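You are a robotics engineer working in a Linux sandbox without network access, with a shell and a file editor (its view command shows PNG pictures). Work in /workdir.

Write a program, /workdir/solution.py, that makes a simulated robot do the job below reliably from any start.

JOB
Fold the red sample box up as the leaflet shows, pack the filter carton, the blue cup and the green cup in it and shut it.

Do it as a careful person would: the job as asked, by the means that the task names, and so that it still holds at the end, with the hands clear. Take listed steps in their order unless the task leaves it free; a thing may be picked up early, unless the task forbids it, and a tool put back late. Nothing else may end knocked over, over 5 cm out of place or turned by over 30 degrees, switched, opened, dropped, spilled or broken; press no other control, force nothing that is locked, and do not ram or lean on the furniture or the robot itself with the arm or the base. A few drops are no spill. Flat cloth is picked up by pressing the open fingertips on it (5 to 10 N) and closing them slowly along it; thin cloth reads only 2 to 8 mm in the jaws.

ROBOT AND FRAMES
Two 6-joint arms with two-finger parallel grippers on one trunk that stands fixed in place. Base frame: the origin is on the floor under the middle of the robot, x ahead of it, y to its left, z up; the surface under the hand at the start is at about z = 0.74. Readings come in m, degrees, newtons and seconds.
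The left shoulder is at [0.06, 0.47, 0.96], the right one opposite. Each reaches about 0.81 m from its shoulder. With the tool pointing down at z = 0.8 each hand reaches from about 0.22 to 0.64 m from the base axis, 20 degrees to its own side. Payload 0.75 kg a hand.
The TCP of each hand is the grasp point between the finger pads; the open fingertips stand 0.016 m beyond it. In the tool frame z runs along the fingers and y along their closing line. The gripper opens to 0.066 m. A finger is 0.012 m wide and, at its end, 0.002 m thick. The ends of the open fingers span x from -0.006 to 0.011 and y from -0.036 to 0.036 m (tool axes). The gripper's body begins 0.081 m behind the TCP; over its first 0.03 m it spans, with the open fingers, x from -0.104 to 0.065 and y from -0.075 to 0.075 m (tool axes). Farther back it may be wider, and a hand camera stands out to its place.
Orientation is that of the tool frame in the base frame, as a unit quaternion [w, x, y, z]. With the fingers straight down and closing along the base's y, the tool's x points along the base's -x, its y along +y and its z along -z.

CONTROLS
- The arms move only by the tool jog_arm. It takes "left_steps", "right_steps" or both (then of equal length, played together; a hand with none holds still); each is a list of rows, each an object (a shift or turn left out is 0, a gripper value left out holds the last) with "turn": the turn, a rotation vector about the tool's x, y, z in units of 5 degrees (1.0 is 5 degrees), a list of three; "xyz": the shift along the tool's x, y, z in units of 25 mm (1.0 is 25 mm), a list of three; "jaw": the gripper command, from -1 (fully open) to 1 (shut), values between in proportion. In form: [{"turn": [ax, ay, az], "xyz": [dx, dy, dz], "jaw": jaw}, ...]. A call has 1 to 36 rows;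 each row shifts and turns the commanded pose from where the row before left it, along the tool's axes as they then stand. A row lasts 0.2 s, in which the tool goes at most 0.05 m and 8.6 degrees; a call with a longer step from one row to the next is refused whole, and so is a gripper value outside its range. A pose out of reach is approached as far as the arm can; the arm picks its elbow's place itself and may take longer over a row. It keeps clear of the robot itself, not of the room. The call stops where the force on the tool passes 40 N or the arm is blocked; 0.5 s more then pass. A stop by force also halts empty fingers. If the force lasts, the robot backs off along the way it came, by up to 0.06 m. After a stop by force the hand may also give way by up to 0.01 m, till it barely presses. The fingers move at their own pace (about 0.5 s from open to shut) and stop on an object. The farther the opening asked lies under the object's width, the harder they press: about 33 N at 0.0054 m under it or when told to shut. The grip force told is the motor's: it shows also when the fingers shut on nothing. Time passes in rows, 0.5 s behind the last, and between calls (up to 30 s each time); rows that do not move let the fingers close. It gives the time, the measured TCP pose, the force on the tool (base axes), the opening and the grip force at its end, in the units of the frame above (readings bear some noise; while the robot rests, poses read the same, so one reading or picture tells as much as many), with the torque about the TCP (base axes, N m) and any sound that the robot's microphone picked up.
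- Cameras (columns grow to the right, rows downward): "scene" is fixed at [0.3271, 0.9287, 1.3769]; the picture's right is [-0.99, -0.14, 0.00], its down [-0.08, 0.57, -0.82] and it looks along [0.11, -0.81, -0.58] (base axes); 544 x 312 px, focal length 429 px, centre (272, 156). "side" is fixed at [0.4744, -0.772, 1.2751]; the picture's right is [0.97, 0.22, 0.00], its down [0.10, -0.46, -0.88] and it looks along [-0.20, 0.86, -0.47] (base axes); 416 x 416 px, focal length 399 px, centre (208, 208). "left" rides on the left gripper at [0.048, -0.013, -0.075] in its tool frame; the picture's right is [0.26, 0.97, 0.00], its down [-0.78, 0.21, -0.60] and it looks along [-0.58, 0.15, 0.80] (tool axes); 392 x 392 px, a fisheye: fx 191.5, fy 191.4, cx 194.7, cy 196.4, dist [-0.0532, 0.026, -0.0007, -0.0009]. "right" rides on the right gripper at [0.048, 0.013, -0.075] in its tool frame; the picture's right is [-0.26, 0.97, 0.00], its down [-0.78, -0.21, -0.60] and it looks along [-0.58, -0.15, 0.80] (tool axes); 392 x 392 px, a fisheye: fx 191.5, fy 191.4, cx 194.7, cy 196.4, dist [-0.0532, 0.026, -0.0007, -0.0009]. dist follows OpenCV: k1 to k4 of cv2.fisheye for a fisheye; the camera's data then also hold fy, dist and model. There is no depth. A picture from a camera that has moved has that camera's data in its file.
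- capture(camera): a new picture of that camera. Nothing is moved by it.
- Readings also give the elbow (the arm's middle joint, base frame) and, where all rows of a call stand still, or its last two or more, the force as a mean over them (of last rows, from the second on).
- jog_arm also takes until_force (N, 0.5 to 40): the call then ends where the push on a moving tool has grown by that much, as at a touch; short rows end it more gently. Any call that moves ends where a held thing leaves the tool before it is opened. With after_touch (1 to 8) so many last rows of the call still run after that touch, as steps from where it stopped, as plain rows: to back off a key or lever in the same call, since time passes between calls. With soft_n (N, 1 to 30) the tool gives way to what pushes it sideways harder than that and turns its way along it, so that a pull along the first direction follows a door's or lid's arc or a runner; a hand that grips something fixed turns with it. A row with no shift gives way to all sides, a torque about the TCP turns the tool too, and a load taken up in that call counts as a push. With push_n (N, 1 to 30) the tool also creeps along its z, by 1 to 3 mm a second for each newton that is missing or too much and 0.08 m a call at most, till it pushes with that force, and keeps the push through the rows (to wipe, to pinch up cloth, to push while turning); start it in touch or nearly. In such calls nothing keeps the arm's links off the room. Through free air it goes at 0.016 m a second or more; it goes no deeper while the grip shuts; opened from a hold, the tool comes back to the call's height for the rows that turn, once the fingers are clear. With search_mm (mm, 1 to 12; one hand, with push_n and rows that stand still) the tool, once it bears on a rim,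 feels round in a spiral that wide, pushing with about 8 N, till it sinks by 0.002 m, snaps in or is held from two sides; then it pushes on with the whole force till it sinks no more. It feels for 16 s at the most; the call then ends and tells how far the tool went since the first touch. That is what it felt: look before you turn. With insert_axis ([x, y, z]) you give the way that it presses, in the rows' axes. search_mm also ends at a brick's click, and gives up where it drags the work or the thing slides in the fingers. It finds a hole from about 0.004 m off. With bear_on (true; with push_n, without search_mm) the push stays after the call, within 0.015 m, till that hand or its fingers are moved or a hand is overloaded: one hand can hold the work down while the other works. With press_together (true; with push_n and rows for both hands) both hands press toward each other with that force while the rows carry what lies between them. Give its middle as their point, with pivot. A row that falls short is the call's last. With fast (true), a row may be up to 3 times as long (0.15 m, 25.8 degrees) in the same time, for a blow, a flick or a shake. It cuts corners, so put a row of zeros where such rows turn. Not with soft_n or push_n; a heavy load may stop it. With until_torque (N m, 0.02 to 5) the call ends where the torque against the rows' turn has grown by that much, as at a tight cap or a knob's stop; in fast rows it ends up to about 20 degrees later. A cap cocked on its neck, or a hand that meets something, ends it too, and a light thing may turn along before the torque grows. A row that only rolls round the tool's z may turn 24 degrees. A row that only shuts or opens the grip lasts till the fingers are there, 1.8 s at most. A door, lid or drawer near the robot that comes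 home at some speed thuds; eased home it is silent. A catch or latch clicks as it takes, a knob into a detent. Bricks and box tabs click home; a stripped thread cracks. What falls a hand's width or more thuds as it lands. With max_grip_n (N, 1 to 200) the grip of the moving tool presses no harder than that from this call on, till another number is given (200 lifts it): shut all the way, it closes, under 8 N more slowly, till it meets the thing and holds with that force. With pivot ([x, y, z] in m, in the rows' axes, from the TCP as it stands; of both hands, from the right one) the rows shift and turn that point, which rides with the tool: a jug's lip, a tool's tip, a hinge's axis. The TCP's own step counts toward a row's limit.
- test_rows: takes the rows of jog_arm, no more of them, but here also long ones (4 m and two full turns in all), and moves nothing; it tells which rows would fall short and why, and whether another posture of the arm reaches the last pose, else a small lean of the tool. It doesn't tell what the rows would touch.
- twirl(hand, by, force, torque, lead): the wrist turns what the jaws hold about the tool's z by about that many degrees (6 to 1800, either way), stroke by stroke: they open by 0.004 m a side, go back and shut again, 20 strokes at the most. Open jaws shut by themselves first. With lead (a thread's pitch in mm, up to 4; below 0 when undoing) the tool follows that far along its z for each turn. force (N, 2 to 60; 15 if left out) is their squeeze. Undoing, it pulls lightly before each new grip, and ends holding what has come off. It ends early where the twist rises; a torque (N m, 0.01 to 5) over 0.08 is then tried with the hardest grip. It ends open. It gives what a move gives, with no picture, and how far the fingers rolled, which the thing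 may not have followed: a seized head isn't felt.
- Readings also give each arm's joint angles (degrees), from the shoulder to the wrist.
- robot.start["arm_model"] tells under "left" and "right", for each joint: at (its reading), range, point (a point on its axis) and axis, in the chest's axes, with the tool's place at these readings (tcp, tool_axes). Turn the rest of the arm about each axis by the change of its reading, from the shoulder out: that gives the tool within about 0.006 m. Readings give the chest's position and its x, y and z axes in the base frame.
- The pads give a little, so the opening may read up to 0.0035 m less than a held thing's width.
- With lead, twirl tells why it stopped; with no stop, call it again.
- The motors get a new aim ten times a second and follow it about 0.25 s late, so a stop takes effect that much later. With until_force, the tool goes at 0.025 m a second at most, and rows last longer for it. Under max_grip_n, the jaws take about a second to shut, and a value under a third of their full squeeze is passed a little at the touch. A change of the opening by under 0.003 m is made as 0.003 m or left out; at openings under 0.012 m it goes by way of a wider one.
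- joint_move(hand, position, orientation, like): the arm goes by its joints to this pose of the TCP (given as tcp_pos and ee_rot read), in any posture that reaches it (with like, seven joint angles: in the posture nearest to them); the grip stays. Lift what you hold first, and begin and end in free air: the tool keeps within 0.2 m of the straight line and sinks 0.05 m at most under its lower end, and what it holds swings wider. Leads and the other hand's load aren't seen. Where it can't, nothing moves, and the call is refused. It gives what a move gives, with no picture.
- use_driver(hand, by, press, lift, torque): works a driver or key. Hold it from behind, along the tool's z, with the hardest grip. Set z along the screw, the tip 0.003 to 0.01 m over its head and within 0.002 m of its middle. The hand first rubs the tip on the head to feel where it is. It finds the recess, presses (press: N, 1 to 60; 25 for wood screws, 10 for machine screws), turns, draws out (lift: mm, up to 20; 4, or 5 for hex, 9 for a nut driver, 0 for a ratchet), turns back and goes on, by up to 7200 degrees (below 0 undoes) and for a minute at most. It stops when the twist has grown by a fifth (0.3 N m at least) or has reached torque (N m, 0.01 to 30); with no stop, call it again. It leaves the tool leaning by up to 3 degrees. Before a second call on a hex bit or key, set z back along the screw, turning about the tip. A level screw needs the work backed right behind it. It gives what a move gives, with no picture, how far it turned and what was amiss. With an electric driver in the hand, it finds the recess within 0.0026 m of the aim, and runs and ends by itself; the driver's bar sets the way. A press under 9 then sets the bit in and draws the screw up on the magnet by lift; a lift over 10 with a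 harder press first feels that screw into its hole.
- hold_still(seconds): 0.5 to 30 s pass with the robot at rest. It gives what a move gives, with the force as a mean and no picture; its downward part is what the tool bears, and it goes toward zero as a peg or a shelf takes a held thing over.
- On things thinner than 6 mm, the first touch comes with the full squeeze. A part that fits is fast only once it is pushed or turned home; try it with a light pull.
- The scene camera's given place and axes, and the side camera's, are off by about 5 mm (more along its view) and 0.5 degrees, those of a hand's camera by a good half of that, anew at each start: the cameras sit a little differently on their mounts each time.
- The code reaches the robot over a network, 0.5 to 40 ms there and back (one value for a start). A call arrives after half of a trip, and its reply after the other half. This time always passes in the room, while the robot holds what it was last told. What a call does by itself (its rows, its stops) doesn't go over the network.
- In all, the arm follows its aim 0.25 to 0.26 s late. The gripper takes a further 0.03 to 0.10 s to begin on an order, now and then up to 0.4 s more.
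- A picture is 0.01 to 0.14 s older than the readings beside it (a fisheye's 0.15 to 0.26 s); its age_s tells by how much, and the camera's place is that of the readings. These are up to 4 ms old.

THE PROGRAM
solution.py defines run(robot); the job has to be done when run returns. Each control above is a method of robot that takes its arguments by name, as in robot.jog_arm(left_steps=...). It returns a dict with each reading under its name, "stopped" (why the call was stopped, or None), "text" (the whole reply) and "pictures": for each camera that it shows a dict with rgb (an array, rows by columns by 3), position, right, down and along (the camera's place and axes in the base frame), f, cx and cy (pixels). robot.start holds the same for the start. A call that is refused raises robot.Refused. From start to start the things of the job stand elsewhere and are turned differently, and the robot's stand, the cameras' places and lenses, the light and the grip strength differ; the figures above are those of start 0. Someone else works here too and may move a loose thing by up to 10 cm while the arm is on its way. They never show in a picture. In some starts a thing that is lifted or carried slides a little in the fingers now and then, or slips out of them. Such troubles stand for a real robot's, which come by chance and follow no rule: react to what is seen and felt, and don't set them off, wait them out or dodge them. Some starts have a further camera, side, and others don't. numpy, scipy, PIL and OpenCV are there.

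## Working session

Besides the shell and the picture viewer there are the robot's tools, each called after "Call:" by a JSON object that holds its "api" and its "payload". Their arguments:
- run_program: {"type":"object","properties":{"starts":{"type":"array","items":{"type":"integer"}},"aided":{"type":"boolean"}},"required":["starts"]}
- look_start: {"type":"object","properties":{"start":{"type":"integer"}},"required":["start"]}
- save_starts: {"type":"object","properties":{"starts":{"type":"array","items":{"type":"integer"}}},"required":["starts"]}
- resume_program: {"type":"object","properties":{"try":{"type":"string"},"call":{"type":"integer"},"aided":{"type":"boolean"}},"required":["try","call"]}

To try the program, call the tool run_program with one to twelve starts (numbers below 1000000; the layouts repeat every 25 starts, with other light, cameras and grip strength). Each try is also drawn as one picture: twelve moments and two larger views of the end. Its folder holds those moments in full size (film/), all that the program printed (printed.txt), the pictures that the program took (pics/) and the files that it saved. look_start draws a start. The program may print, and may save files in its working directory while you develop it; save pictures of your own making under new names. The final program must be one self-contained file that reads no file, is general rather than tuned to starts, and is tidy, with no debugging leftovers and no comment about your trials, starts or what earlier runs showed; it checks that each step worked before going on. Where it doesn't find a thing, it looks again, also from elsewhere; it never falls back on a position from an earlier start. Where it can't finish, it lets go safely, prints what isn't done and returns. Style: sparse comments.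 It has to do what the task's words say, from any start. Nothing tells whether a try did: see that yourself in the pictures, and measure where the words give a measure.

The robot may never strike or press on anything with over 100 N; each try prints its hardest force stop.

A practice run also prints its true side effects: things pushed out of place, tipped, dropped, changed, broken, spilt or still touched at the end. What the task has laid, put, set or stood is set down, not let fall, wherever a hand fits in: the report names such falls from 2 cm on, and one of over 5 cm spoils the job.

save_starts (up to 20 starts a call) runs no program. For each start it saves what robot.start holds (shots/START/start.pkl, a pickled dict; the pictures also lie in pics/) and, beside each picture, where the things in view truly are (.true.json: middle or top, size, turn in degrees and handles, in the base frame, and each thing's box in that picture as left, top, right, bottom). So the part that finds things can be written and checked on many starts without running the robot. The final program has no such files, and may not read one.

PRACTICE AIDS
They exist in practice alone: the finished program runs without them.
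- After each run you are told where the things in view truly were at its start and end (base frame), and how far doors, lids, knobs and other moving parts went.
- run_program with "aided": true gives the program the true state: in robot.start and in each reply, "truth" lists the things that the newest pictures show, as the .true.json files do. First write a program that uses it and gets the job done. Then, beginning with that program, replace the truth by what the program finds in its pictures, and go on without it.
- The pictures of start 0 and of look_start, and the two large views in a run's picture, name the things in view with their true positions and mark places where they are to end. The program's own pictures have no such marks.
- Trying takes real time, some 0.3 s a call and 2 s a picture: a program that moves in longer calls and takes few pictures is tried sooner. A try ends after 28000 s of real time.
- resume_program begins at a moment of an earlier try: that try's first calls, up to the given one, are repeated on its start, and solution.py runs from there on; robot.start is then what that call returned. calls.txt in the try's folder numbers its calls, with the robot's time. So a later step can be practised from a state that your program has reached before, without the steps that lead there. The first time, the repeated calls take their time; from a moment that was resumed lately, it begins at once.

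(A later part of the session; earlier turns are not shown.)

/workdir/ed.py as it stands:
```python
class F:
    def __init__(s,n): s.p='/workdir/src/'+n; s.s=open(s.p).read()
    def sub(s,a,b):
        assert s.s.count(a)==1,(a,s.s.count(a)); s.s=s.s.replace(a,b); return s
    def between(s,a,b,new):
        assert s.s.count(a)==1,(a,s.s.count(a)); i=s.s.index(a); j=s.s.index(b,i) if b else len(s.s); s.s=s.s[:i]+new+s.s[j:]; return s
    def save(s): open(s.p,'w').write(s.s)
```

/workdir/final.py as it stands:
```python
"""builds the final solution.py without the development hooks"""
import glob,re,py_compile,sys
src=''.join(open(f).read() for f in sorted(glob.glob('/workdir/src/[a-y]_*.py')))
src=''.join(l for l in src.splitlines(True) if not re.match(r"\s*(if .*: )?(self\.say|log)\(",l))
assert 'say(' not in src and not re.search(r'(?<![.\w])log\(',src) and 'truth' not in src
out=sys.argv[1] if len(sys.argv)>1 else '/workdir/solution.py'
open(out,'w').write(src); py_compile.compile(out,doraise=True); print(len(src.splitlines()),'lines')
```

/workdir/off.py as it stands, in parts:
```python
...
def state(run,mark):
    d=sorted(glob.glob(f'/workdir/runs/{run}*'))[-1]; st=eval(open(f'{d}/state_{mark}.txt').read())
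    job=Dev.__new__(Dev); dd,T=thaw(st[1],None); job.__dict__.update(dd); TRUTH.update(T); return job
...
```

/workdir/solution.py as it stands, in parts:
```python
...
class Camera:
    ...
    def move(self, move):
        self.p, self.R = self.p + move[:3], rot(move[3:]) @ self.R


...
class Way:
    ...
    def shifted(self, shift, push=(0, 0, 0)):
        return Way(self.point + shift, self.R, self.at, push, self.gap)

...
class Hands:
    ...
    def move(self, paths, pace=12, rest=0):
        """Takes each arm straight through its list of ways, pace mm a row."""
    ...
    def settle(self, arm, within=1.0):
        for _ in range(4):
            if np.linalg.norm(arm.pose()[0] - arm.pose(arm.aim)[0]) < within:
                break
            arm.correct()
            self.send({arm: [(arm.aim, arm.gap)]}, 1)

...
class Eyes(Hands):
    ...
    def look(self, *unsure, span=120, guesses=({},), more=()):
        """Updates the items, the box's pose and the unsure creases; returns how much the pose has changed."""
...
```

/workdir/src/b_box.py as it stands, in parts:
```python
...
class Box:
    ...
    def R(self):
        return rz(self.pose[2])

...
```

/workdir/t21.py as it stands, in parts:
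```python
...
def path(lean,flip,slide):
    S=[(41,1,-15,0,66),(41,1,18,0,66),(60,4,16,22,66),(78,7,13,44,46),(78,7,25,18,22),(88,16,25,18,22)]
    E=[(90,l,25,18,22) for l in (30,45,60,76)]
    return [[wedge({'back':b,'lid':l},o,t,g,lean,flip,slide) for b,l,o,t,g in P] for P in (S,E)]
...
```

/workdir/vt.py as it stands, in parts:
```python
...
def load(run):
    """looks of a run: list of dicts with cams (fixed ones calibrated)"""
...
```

View /workdir/v/retries.png

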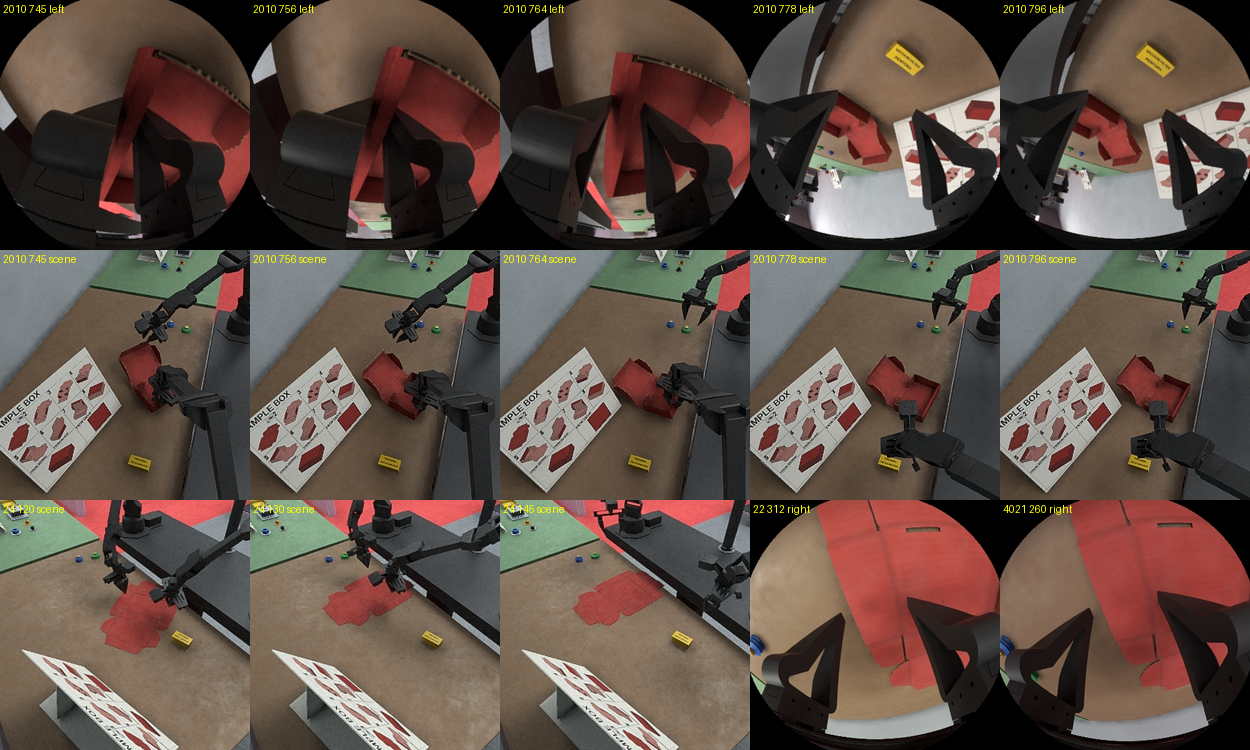

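```bash
cd /workdir && python3 - <<'EOF'
import glob,os,json
import numpy as np
from PIL import Image, ImageDraw
def group(s,n):
    d=f'/workdir/runs/096_start{s}/pics/'
    return {os.path.basename(f).split('_')[1][:-4]:f for k in range(n,n+4) for f in glob.glob(d+f'{k:03d}_*.png')}
W=400
def crop(f,P,half=0.2):
    j=json.load(open(f[:-4]+'.json')); R=np.array([j[k] for k in('right','down','along')]); c=R@(np.array(P)-j['position'])
    u,v=j['cx']+j['f']*c[0]/c[2],j['cy']+j['f']*c[1]/c[2]; h=j['f']*half/c[2]
    return Image.open(f).convert('RGB').crop((int(u-h),int(v-h),int(u+h),int(v+h))).resize((W,W),Image.LANCZOS)
im=Image.new('RGB',(3*W,2*W))
for c,n in enumerate((756,764,778)):
    g=group(2010,n)
    for r,cam in enumerate(('scene','side')):
        p=crop(g[cam],(0.38,-0.02,0.79)); ImageDraw.Draw(p).text((3,3),f'{n} {cam}',fill='yellow'); im.paste(p,(c*W,r*W))
    print(n, json.load(open(g['left'][:-4]+'.json'))['position'])
im.save('/workdir/v/retries2.png')
EOF
```

```text
756 [0.2897, 0.0981, 0.8458]
764 [0.2808, 0.0983, 0.888]
778 [0.2495, 0.3678, 0.9987]
```

View /workdir/v/retries2.png

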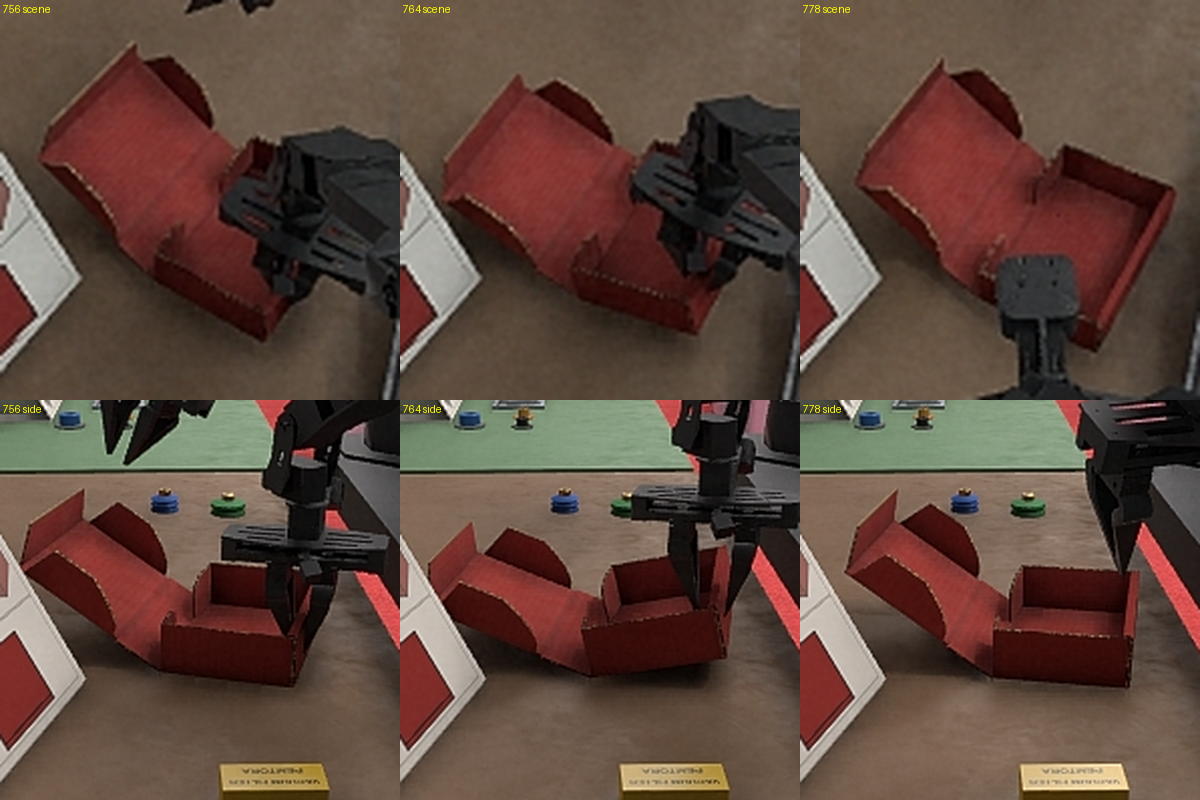

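```bash
cd /workdir && python3 - <<'EOF'
import glob,os,json
import numpy as np
mount=np.array([48,-13,-75.]); 
cr=np.array([[0.26,0.97,0.0],[-0.78,0.21,-0.60],[-0.58,0.15,0.80]]).T
u,_,v=np.linalg.svd(cr); cr=u@v
def tcp(f):
    j=json.load(open(f)); Rc=np.array([j[k] for k in('right','down','along')]).T; R=Rc@cr.T
    return np.array(j['position'])*1000-R@mount+R@np.array([4.5,0,16.2]),R
for d in sorted(glob.glob('runs/09[456]_start*')):
    fs=sorted(glob.glob(d+'/pics/*_left.json'),key=lambda f:int(os.path.basename(f).split('_')[0]))
    P=[tcp(f) for f in fs]
    for i in range(len(P)-1,1,-1):
        (a,R),(b,_)=P[i-1],P[i]; e=(b-a)
        if abs(a[0]-285)<25 and abs(a[1]-55)<25 and a[2]<770 and np.hypot(*e[:2])<25 and e[2]>25:
            w=np.array([np.cos(np.radians(-17)),np.sin(np.radians(-17)),0])
            print(d[5:],'across the wall %.1f'%(e@w),'up %.0f'%e[2]); break
    else: print(d,'?')
EOF
grep -n "unclamp" src/g_job.py; sed -n '/def unclamp/,/^$/p' src/g_job.py
```

```text
094_start75 across the wall 1.8 up 56
094_start76 across the wall -2.4 up 49
094_start77 across the wall -7.5 up 45
094_start78 across the wall 0.4 up 56
094_start79 across the wall -0.6 up 60
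094_start80 across the wall -0.1 up 56
094_start81 across the wall -2.1 up 55
094_start82 across the wall 1.1 up 56
094_start83 across the wall -0.0 up 57
094_start84 across the wall 1.0 up 58
095_start85 across the wall 0.3 up 57
095_start86 across the wall 2.9 up 58
095_start87 across the wall 0.9 up 57
095_start88 across the wall -1.8 up 56
095_start89 across the wall -1.3 up 55
095_start90 across the wall 2.0 up 59
095_start91 across the wall 1.2 up 54
095_start92 across the wall 1.0 up 58
095_start93 across the wall 2.1 up 55
095_start94 across the wall 2.3 up 59
096_start1003 across the wall 1.2 up 59
096_start20 across the wall 0.4 up 60
096_start2010 across the wall -11.6 up 41
096_start21 across the wall 1.5 up 55
096_start22 across the wall 0.5 up 57
096_start23 across the wall 2.1 up 62
096_start24 across the wall 0.4 up 57
096_start3015 across the wall 1.1 up 57
096_start4021 across the wall -4.3 up 45
096_start5023 across the wall -0.6 up 56
95:    def unclamp(self, arm, depth=40, lean=0):
172:            self.unclamp(self.right)
275:        self.unclamp(arm)
308:        self.unclamp(right)
374:        self.unclamp(left, 60)
413:        self.unclamp(right)
434:        self.unclamp(right)
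454:        self.unclamp(right)
481:        self.unclamp(left, 50, -14)
599:            self.unclamp(self.left, 55)
    def unclamp(self, arm, depth=40, lean=0):
        self.grip(arm, 24)
        p, R = arm.pose(arm.aim)
        self.move({arm: [Way(p - depth * R[:, 2], rot(self.box.R @ Y * lean) @ R)]})
```

```bash
cd /workdir && cat off.py | head -30; cat go; python3 - <<'EOF'
import glob,numpy as np
from off import *
np.set_printoptions(precision=2,suppress=True,linewidth=200)
for d in sorted(glob.glob('runs/093_start*')+glob.glob('runs/091_start*')):
    o=[]
    for m in (11,12,13,14,15,16):
        try:
            j=state(d.split('/')[-1],str(m)); j=j[0] if isinstance(j,tuple) else j
            o.append('%5.2f %5.2f'%tuple(j.left.middle[1:3]))
        except Exception as e: o.append(repr(e)[:30])
    print(d[5:],' | '.join(o))
EOF
```

```text
"""offline: load a marked state without a robot"""
import glob,sys,os
os.chdir('/tmp')
for f in sorted(glob.glob('/workdir/src/[a-z]_*.py')): exec(compile(open(f).read(),f,'exec'))
def state(run,mark):
    d=sorted(glob.glob(f'/workdir/runs/{run}*'))[-1]; st=eval(open(f'{d}/state_{mark}.txt').read())
    job=Dev.__new__(Dev); dd,T=thaw(st[1],None); job.__dict__.update(dd); TRUTH.update(T); return job
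np.set_printoptions(precision=1,suppress=True,linewidth=200)
def why(job,arm,ways,beside=()):
    for w in ways:
        q=arm.joints(w.tcp,w.R); g=w.gap or 0.; P=w.tcp+hull(g)@w.R.T
        st=np.maximum(map_coordinates(job.obstacles,((P-GROUND[0,0])[:,:2]/CELL).T,order=1,mode='nearest'),P[:,2]-TABLE-270).min()
        print('   ',arm.name[0],q.round(),'slack',round(slack(q)),'plate',round(block_distance(P,*PLATE).min()),'stand',round(st),'table',round(P[hull(g)[:,2]<-40][:,2].min()-TABLE),'apart',[round(min([apart((w.tcp,w.R,g),(b.tcp,b.R,b.gap or 0.)) for b in beside],default=99))])
#!/bin/bash
# [X='python'] ./go last [run:mark ...]
cd /workdir; l=$1; shift; python3 mk.py x8.py "$@"; echo "LAST=$l" >> solution.py; echo "$X" >> solution.py
```

```bash
cd /workdir && python3 - <<'EOF'
import glob,numpy as np
from off import *
for d in sorted(glob.glob('/workdir/runs/093_start*')+glob.glob('/workdir/runs/091_start*')):
    o=[]
    for m in (11,12,13,14,15,16,21):
        try:
            j=state(d.split('/')[-1],str(m))
            o.append('%5.2f %5.2f'%tuple(j.left.middle[1:3]))
        except Exception as e: o.append('     -     ')
    print(d[14:],' | '.join(o))
EOF
grep -n "settle(" src/g_job.py src/e_robot.py; sed -n '/def slide/,/^$/p' src/g_job.py; cat x8.py | head -20
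```

```text
091_start12  0.41  0.05 |  0.60 -0.20 |  0.60 -0.20 |  0.55 -0.24 |  0.55 -0.34 |  0.20  0.01 |  0.20  0.01
091_start25  0.90  0.91 |  0.99  0.89 |  1.05  0.89 |  0.82  0.97 |  0.71  1.29 |  0.72  1.25 |  0.72  1.25
091_start28  0.96  0.45 |  1.04  0.47 |  1.04  0.47 |  1.04  0.30 |  0.98  0.43 |  0.86  0.42 |  0.86  0.42
091_start39  1.50 -0.11 |  1.55  0.08 |  1.36  0.19 |  1.39  0.07 |  1.39  0.07 |  1.77 -0.03 |  1.77 -0.03
091_start40  1.16  0.22 |  1.33  0.04 |      -      |      -      |      -      |      -      |      -     
091_start41  0.99  0.28 |  0.68  0.88 |  0.57  0.31 |  0.21  0.33 |  0.02  0.06 |  0.98  0.55 |  0.98  0.55
091_start42  1.12  0.52 |  1.17  0.84 |  1.17  0.84 |  1.11  0.77 |  1.11  0.77 |  1.13  0.57 |  1.13  0.57
091_start6  1.01  0.21 |  1.27  0.23 |  1.27  0.23 |  1.27  0.09 |  1.19  0.21 |  0.77  0.57 |  0.77  0.57
093_start52  0.79  0.65 |  1.02  0.54 |  1.15  0.36 |  1.08  0.47 |  0.91  0.70 |  1.04  0.67 |  1.04  0.67
093_start54  1.37  0.06 |  1.48  0.12 |  1.48  0.12 |  1.44  0.03 |  1.44 -0.01 |  1.29 -0.10 |  1.29 -0.10
093_start58  1.10  0.64 |  1.03  0.86 |  1.08  0.86 |  1.08  0.76 |  1.04  0.76 |  0.89  1.11 |  0.89  1.11
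093_start59  1.33 -0.21 |  1.23  0.17 |  1.31  0.02 |  1.08  0.06 |  1.03  0.17 |  1.20  0.19 |  1.20  0.19
093_start61  1.18  0.16 |  1.49  0.08 |  1.49  0.08 |  1.41  0.02 |  1.41 -0.03 |  1.68 -0.22 |  1.68 -0.22
093_start65  0.92  0.72 |  1.05  0.78 |  1.05  0.78 |  1.08  0.70 |  1.08  0.70 |  0.89  1.06 |  0.89  1.06
093_start68  0.86  0.84 |  0.97  0.82 |  0.97  0.82 |  1.10  0.32 |  1.01  0.45 |  1.01  0.86 |  1.01  0.86
093_start69  1.11  0.30 |  1.46 -0.14 |  1.46 -0.19 |  1.33 -0.05 |  1.33 -0.05 |  1.20  0.19 |  1.20  0.19
src/g_job.py:71:        self.settle(arm, 1.5)
src/g_job.py:89:        self.settle(arm)
src/g_job.py:107:        self.settle(arm)
src/g_job.py:197:        self.settle(arm)
src/g_job.py:305:        self.settle(left, 1.5)
src/g_job.py:486:        self.settle(right)
src/g_job.py:508:        self.settle(left)
src/g_job.py:549:        self.settle(arm)
src/g_job.py:563:        self.settle(arm)
src/g_job.py:615:        self.settle(arm)
src/e_robot.py:92:    def settle(self, arm, within=1.0):
    def slide(self, arm, grip, pose):
        """Slides the box to the pose by the wall in the jaws."""
        start, ways, self.holder = self.box.pose, [], arm
        for t in np.linspace(0, 1, 6)[1:]:
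            self.box.pose = start + (pose - start) * t
            ways.append(grip())
        self.move({arm: ways}, 8)
        self.settle(arm)
        self.move({arm: [ways[-1].shifted(0, -5 * Z)]})
        self.look()

class Test(Dev):
    def test(s, stage):
        if stage is None: s.survey()
        s.work(int(stage or 0), LAST)
```

```bash
cd /workdir && rm -rf old/src_096 && cp -r src old/src_096 && python3 - <<'EOF'
from ed import F
F('g_job.py').sub("""        self.move({arm: ways}, 8)
        self.settle(arm)
        self.move({arm: [ways[-1].shifted(0, -5 * Z)]})
        self.look()
""","""        self.move({arm: ways}, 8)
        middle = arm.middle
        self.settle(arm)
        self.move({arm: [ways[-1].shifted(0, -5 * Z)]})
        arm.middle = middle  # a miss against the box tells nothing about the joints' sag
        self.look()
""").save()
EOF
python3 final.py && cp solution.py old/final_097.py && diff old/final_094.py solution.py
cat > D <<'EOF'
#!/usr/bin/env python3
"""drift of the left hand when it lets go of the front wall before packing; extra joint moves (retries)"""
import glob,os,json,sys
import numpy as np
mount=np.array([48,-13,-75.]); cr=np.array([[0.26,0.97,0.0],[-0.78,0.21,-0.60],[-0.58,0.15,0.80]]).T
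u,_,v=np.linalg.svd(cr); cr=u@v
def tcp(f):
    j=json.load(open(f)); Rc=np.array([j[k] for k in('right','down','along')]).T; R=Rc@cr.T
    return np.array(j['position'])*1000-R@mount+R@np.array([4.5,0,16.2])
for d in sorted(glob.glob(f'/workdir/runs/{sys.argv[1]}_start*')):
    fs=sorted(glob.glob(d+'/pics/*_left.json'),key=lambda f:int(os.path.basename(f).split('_')[0])); P=[tcp(f) for f in fs]; o='?'
    for i in range(len(P)-1,1,-1):
        a,b=P[i-1],P[i]; e=b-a
        if abs(a[0]-285)<25 and abs(a[1]-55)<25 and a[2]<770 and np.hypot(*e[:2])<25 and e[2]>25:
            o='across %.1f up %.0f'%(e[0]*.956-e[1]*.292,e[2]); break
    print(d[14:],o,[l.split()[0]+'@'+l.split()[1] for l in open(d+'/calls.txt') if 'joint_move' in l][2:])
EOF
chmod +x D
```

```text
1766 lines
1228a1229
>         middle = arm.middle
1230a1232
>         arm.middle = middle  # a miss against the box tells nothing about the joints' sag
```

Call:
{"api": "run_program", "payload": {"starts": [77,2010,4021], "aided": false}}

```text
start 77: the program ran to its end; ended at 1332 s after 852 calls; force stops 0; side effects: none; picture: runs/097_start77/film.png
truly, at the start (base frame, m): red sample box middle [0.388, -0.023, 0.741], turned -85.0 degrees; filter carton middle [0.5, 0.247, 0.755], turned 0.0 degrees; red sample box inside top [0.39, -0.023, 0.743], turned -85.0 degrees; blue cup middle [0.348, -0.228, 0.756], turned -110.0 degrees; green cup middle [0.498, -0.216, 0.754], turned 70.0 degrees; red sample box right front ear middle [0.309, -0.146, 0.741], turned to -0.0 degrees (shut 90.0, open 0.0); red sample box left front ear middle [0.289, 0.085, 0.741], turned to -0.0 degrees (shut 90.0, open 0.0); red sample box right side middle [0.399, -0.138, 0.741],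 turned to 0.0 degrees (shut 90.0, open 0.0); red sample box left side middle [0.378, 0.093, 0.741], turned to 0.0 degrees (shut 90.0, open 0.0); red sample box wall top middle [0.272, -0.033, 0.741], turned to -0.0 degrees (shut 90.0, open 0.0); red sample box front wall middle [0.3, -0.031, 0.741], turned to -0.0 degrees (shut 90.0, open 0.0); red sample box inner wall middle [0.245, -0.035, 0.741], turned to -0.0 degrees (shut 90.0, open 0.0); red sample box right back ear middle [0.486, -0.131, 0.741], turned to 0.0 degrees (shut 90.0, open 0.0); red sample box left back ear middle [0.466, 0.1, 0.741], turned to 0.0 degrees (shut 90.0, open 0.0); red sample box back wall middle [0.477, -0.015, 0.741], turned to -0.0 degrees (shut 90.0, open 0.0); red sample box right lid wing middle [0.572, -0.112, 0.741], turned to 0.0 degrees (shut 90.0, open 0.0)
truly, at the end (base frame, m): red sample box right lid wing middle [0.343, -0.128, 0.773], turned to 87.8 degrees (shut 90.0, open 0.0); red sample box right side middle [0.337, -0.128, 0.766], turned to 89.6 degrees (shut 90.0, open 0.0); red sample box lid middle [0.398, -0.06, 0.791], turned to 92.2 degrees (shut 90.0, open 0.0); red sample box back wall middle [0.444, -0.095, 0.766], turned to 87.4 degrees (shut 90.0, open 0.0); red sample box wall top middle [0.344, -0.018, 0.791], turned to 88.4 degrees (shut 90.0, open 0.0); red sample box lid flap middle [0.351, -0.023, 0.771], turned to 87.4 degrees (shut 90.0, open 0.0); red sample box inner wall middle [0.347, -0.021, 0.767], turned to 90.8 degrees (shut 90.0, open 0.0); red sample box front wall middle [0.341, -0.016, 0.766], turned to 89.4 degrees (shut 90.0, open 0.0); red sample box left side middle [0.448, 0.017, 0.766], turned to 89.6 degrees (shut 90.0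, open 0.0)
truly, parts that move: red sample box right front ear turns from 90 (shut) to 0 (open) degrees: -0 at the start, -14.6 to 145.5 on the way, 89.6 at the end; red sample box left front ear turns from 90 (shut) to 0 (open) degrees: -0 at the start, -18.2 to 146.4 on the way, 89.6 at the end; red sample box right side turns from 90 (shut) to 0 (open) degrees: 0 at the start, -0.1 to 141.6 on the way, 89.6 at the end; red sample box left side turns from 90 (shut) to 0 (open) degrees: 0 at the start, 0 to 142.7 on the way, 89.6 at the end; red sample box wall top turns from 90 (shut) to 0 (open) degrees: -0 at the start, -0.1 to 97.7 on the way, 88.4 at the end; red sample box front wall turns from 90 (shut) to 0 (open) degrees: -0 at the start, -0 to 91.2 on the way, 89.4 at the end; red sample box inner wall turns from 90 (shut) to 0 (open) degrees: -0 at the start, -0.1 to 108.9 on the way, 90.8 at the end; red sample box right back ear turns from 90 (shut) to 0 (open) degrees: 0 at the start, -14.6 to 146.1 on the way, 89.4 at the end
The box is folded, packed and shut.

start 2010: the program ran to its end; ended at 1376 s after 892 calls; force stops 0; side effects: none; picture: runs/097_start2010/film.png
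truly, at the start (base frame, m): red sample box middle [0.333, -0.099, 0.741], turned -103.0 degrees; filter carton middle [0.437, 0.104, 0.755], turned -87.0 degrees; red sample box inside top [0.335, -0.099, 0.743], turned -103.0 degrees; blue cup middle [0.299, -0.312, 0.756], turned -31.0 degrees; green cup middle [0.478, -0.443, 0.754], turned -33.0 degrees; red sample box left front ear middle [0.272, 0.035, 0.741], turned to -0.0 degrees (shut 90.0, open 0.0); red sample box left side middle [0.359, 0.014, 0.741], turned to 0.0 degrees (shut 90.0, open 0.0); red sample box front wall middle [0.246, -0.079, 0.741], turned to -0.0 degrees (shut 90.0, open 0.0); red sample box wall top middle [0.219, -0.072, 0.741], turned to -0.0 degrees (shut 90.0, open 0.0); red sample box inner wall middle [0.193, -0.066, 0.741], turned to -0.0 degrees (shut 90.0, open 0.0); red sample box left back ear middle [0.445, -0.006, 0.741], turned to 0.0 degrees (shut 90.0, open 0.0); red sample box back wall middle [0.419, -0.119, 0.741], turned to -0.0 degrees (shut 90.0, open 0.0); red sample box right front ear middle [0.219, -0.191, 0.741], turned to -0.0 degrees (shut 90.0, open 0.0); red sample box right side middle [0.306, -0.212, 0.741], turned to 0.0 degrees (shut 90.0, open 0.0); red sample box left lid wing middle [0.527, -0.037, 0.741], turned to 0.0 degrees (shut 90.0, open 0.0); red sample box right back ear middle [0.392, -0.232, 0.741], turned to 0.0 degrees (shut 90.0, open 0.0)
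truly, at the end (base frame, m): red sample box right side middle [0.344, -0.135, 0.766], turned to 89.4 degrees (shut 90.0, open 0.0); red sample box lid middle [0.401, -0.063, 0.789], turned to 92.6 degrees (shut 90.0, open 0.0); red sample box back wall middle [0.449, -0.097, 0.766], turned to 89.3 degrees (shut 90.0, open 0.0); red sample box wall top middle [0.347, -0.025, 0.791], turned to 88.2 degrees (shut 90.0, open 0.0); red sample box inner wall middle [0.35, -0.027, 0.767], turned to 90.9 degrees (shut 90.0, open 0.0); red sample box front wall middle [0.344, -0.023, 0.766], turned to 89.4 degrees (shut 90.0, open 0.0); box leaflet middle [0.642, 0.251, 0.873], turned -107.0 degrees; red sample box left side middle [0.449, 0.015, 0.766], turned to 89.4 degrees (shut 90.0, open 0.0)
truly, parts that move: red sample box left front ear turns from 90 (shut) to 0 (open) degrees: -0 at the start, -14.2 to 146.1 on the way, 89.6 at the end; red sample box left side turns from 90 (shut) to 0 (open) degrees: 0 at the start, 0 to 141.4 on the way, 89.4 at the end; red sample box front wall turns from 90 (shut) to 0 (open) degrees: -0 at the start, -0 to 91.6 on the way, 89.4 at the end; red sample box wall top turns from 90 (shut) to 0 (open) degrees: -0 at the start, -0.1 to 97.5 on the way, 88.2 at the end; red sample box inner wall turns from 90 (shut) to 0 (open) degrees: -0 at the start, -0.1 to 109.6 on the way, 90.9 at the end; red sample box left back ear turns from 90 (shut) to 0 (open) degrees: 0 at the start, -14.2 to 144.5 on the way, 89.5 at the end; red sample box back wall turns from 90 (shut) to 0 (open) degrees: -0 at the start, -1.6 to 90.5 on the way, 89.3 at the end; red sample box right front ear turns from 90 (shut) to 0 (open) degrees: -0 at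 the start, -13.6 to 145.6 on the way, 89.6 at the end
The box is folded, packed and shut.

start 4021: the program ran to its end; ended at 1337 s after 886 calls; force stops 0; side effects: none; picture: runs/097_start4021/film.png
truly, at the start (base frame, m): red sample box middle [0.315, -0.042, 0.741], turned -102.0 degrees; filter carton middle [0.462, 0.177, 0.755], turned -165.0 degrees; red sample box inside top [0.317, -0.042, 0.743], turned -102.0 degrees; blue cup middle [0.355, -0.381, 0.756], turned -104.0 degrees; green cup middle [0.329, -0.262, 0.754], turned 55.0 degrees; red sample box left side middle [0.34, 0.072, 0.741], turned to 0.0 degrees (shut 90.0, open 0.0); red sample box left back ear middle [0.426, 0.053, 0.741], turned to 0.0 degrees (shut 90.0, open 0.0); red sample box back wall middle [0.402, -0.06, 0.741], turned to -0.0 degrees (shut 90.0, open 0.0); red sample box left front ear middle [0.252, 0.091, 0.741], turned to -0.0 degrees (shut 90.0, open 0.0); red sample box front wall middle [0.228, -0.023, 0.741], turned to -0.0 degrees (shut 90.0, open 0.0); red sample box right back ear middle [0.377, -0.174, 0.741], turned to 0.0 degrees (shut 90.0, open 0.0); red sample box wall top middle [0.201, -0.017, 0.741], turned to -0.0 degrees (shut 90.0, open 0.0); red sample box left lid wing middle [0.508, 0.024, 0.741], turned to 0.0 degrees (shut 90.0, open 0.0); red sample box lid middle [0.483, -0.078, 0.741], turned to -0.0 degrees (shut 90.0, open 0.0); red sample box right side middle [0.29, -0.155, 0.741], turned to 0.0 degrees (shut 90.0, open 0.0); red sample box inner wall middle [0.174, -0.011, 0.741], turned to -0.0 degrees (shut 90.0, open 0.0)
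truly, at the end (base frame, m): red sample box right side middle [0.347, -0.13, 0.766], turned to 89.4 degrees (shut 90.0, open 0.0); red sample box lid middle [0.401, -0.056, 0.789], turned to 92.1 degrees (shut 90.0, open 0.0); red sample box back wall middle [0.451, -0.089, 0.766], turned to 89.6 degrees (shut 90.0, open 0.0); red sample box wall top middle [0.346, -0.02, 0.791], turned to 88.6 degrees (shut 90.0, open 0.0); red sample box inner wall middle [0.349, -0.022, 0.767], turned to 90.6 degrees (shut 90.0, open 0.0); red sample box front wall middle [0.343, -0.018, 0.766], turned to 89.4 degrees (shut 90.0, open 0.0); red sample box left side middle [0.447, 0.023, 0.766], turned to 89.4 degrees (shut 90.0, open 0.0)
truly, parts that move: red sample box left side turns from 90 (shut) to 0 (open) degrees: 0 at the start, 0 to 139.8 on the way, 89.4 at the end; red sample box left back ear turns from 90 (shut) to 0 (open) degrees: 0 at the start, -10.9 to 144.1 on the way, 89.5 at the end; red sample box back wall turns from 90 (shut) to 0 (open) degrees: -0 at the start, -2.7 to 90.5 on the way, 89.6 at the end; red sample box left front ear turns from 90 (shut) to 0 (open) degrees: -0 at the start, -10.9 to 144.8 on the way, 89.6 at the end; red sample box front wall turns from 90 (shut) to 0 (open) degrees: -0 at the start, -0 to 91.4 on the way, 89.4 at the end; red sample box right back ear turns from 90 (shut) to 0 (open) degrees: 0 at the start, -18.3 to 145.5 on the way, 89.6 at the end; red sample box wall top turns from 90 (shut) to 0 (open) degrees: -0 at the start, -0.1 to 97.7 on the way, 88.6 at the end; red sample box left lid wing turns from 90 (shut) to 0 (open) degrees: 0 at the start, 0 to 143.1 on the way, 87.8 at the end
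The box is folded, packed and shut.
```

```bash
cd /workdir && ./D 097
```

```text
097_start2010 across 1.7 up 60 []
097_start4021 across 1.8 up 59 ['795@1196.1']
097_start77 across 0.6 up 58 []
```

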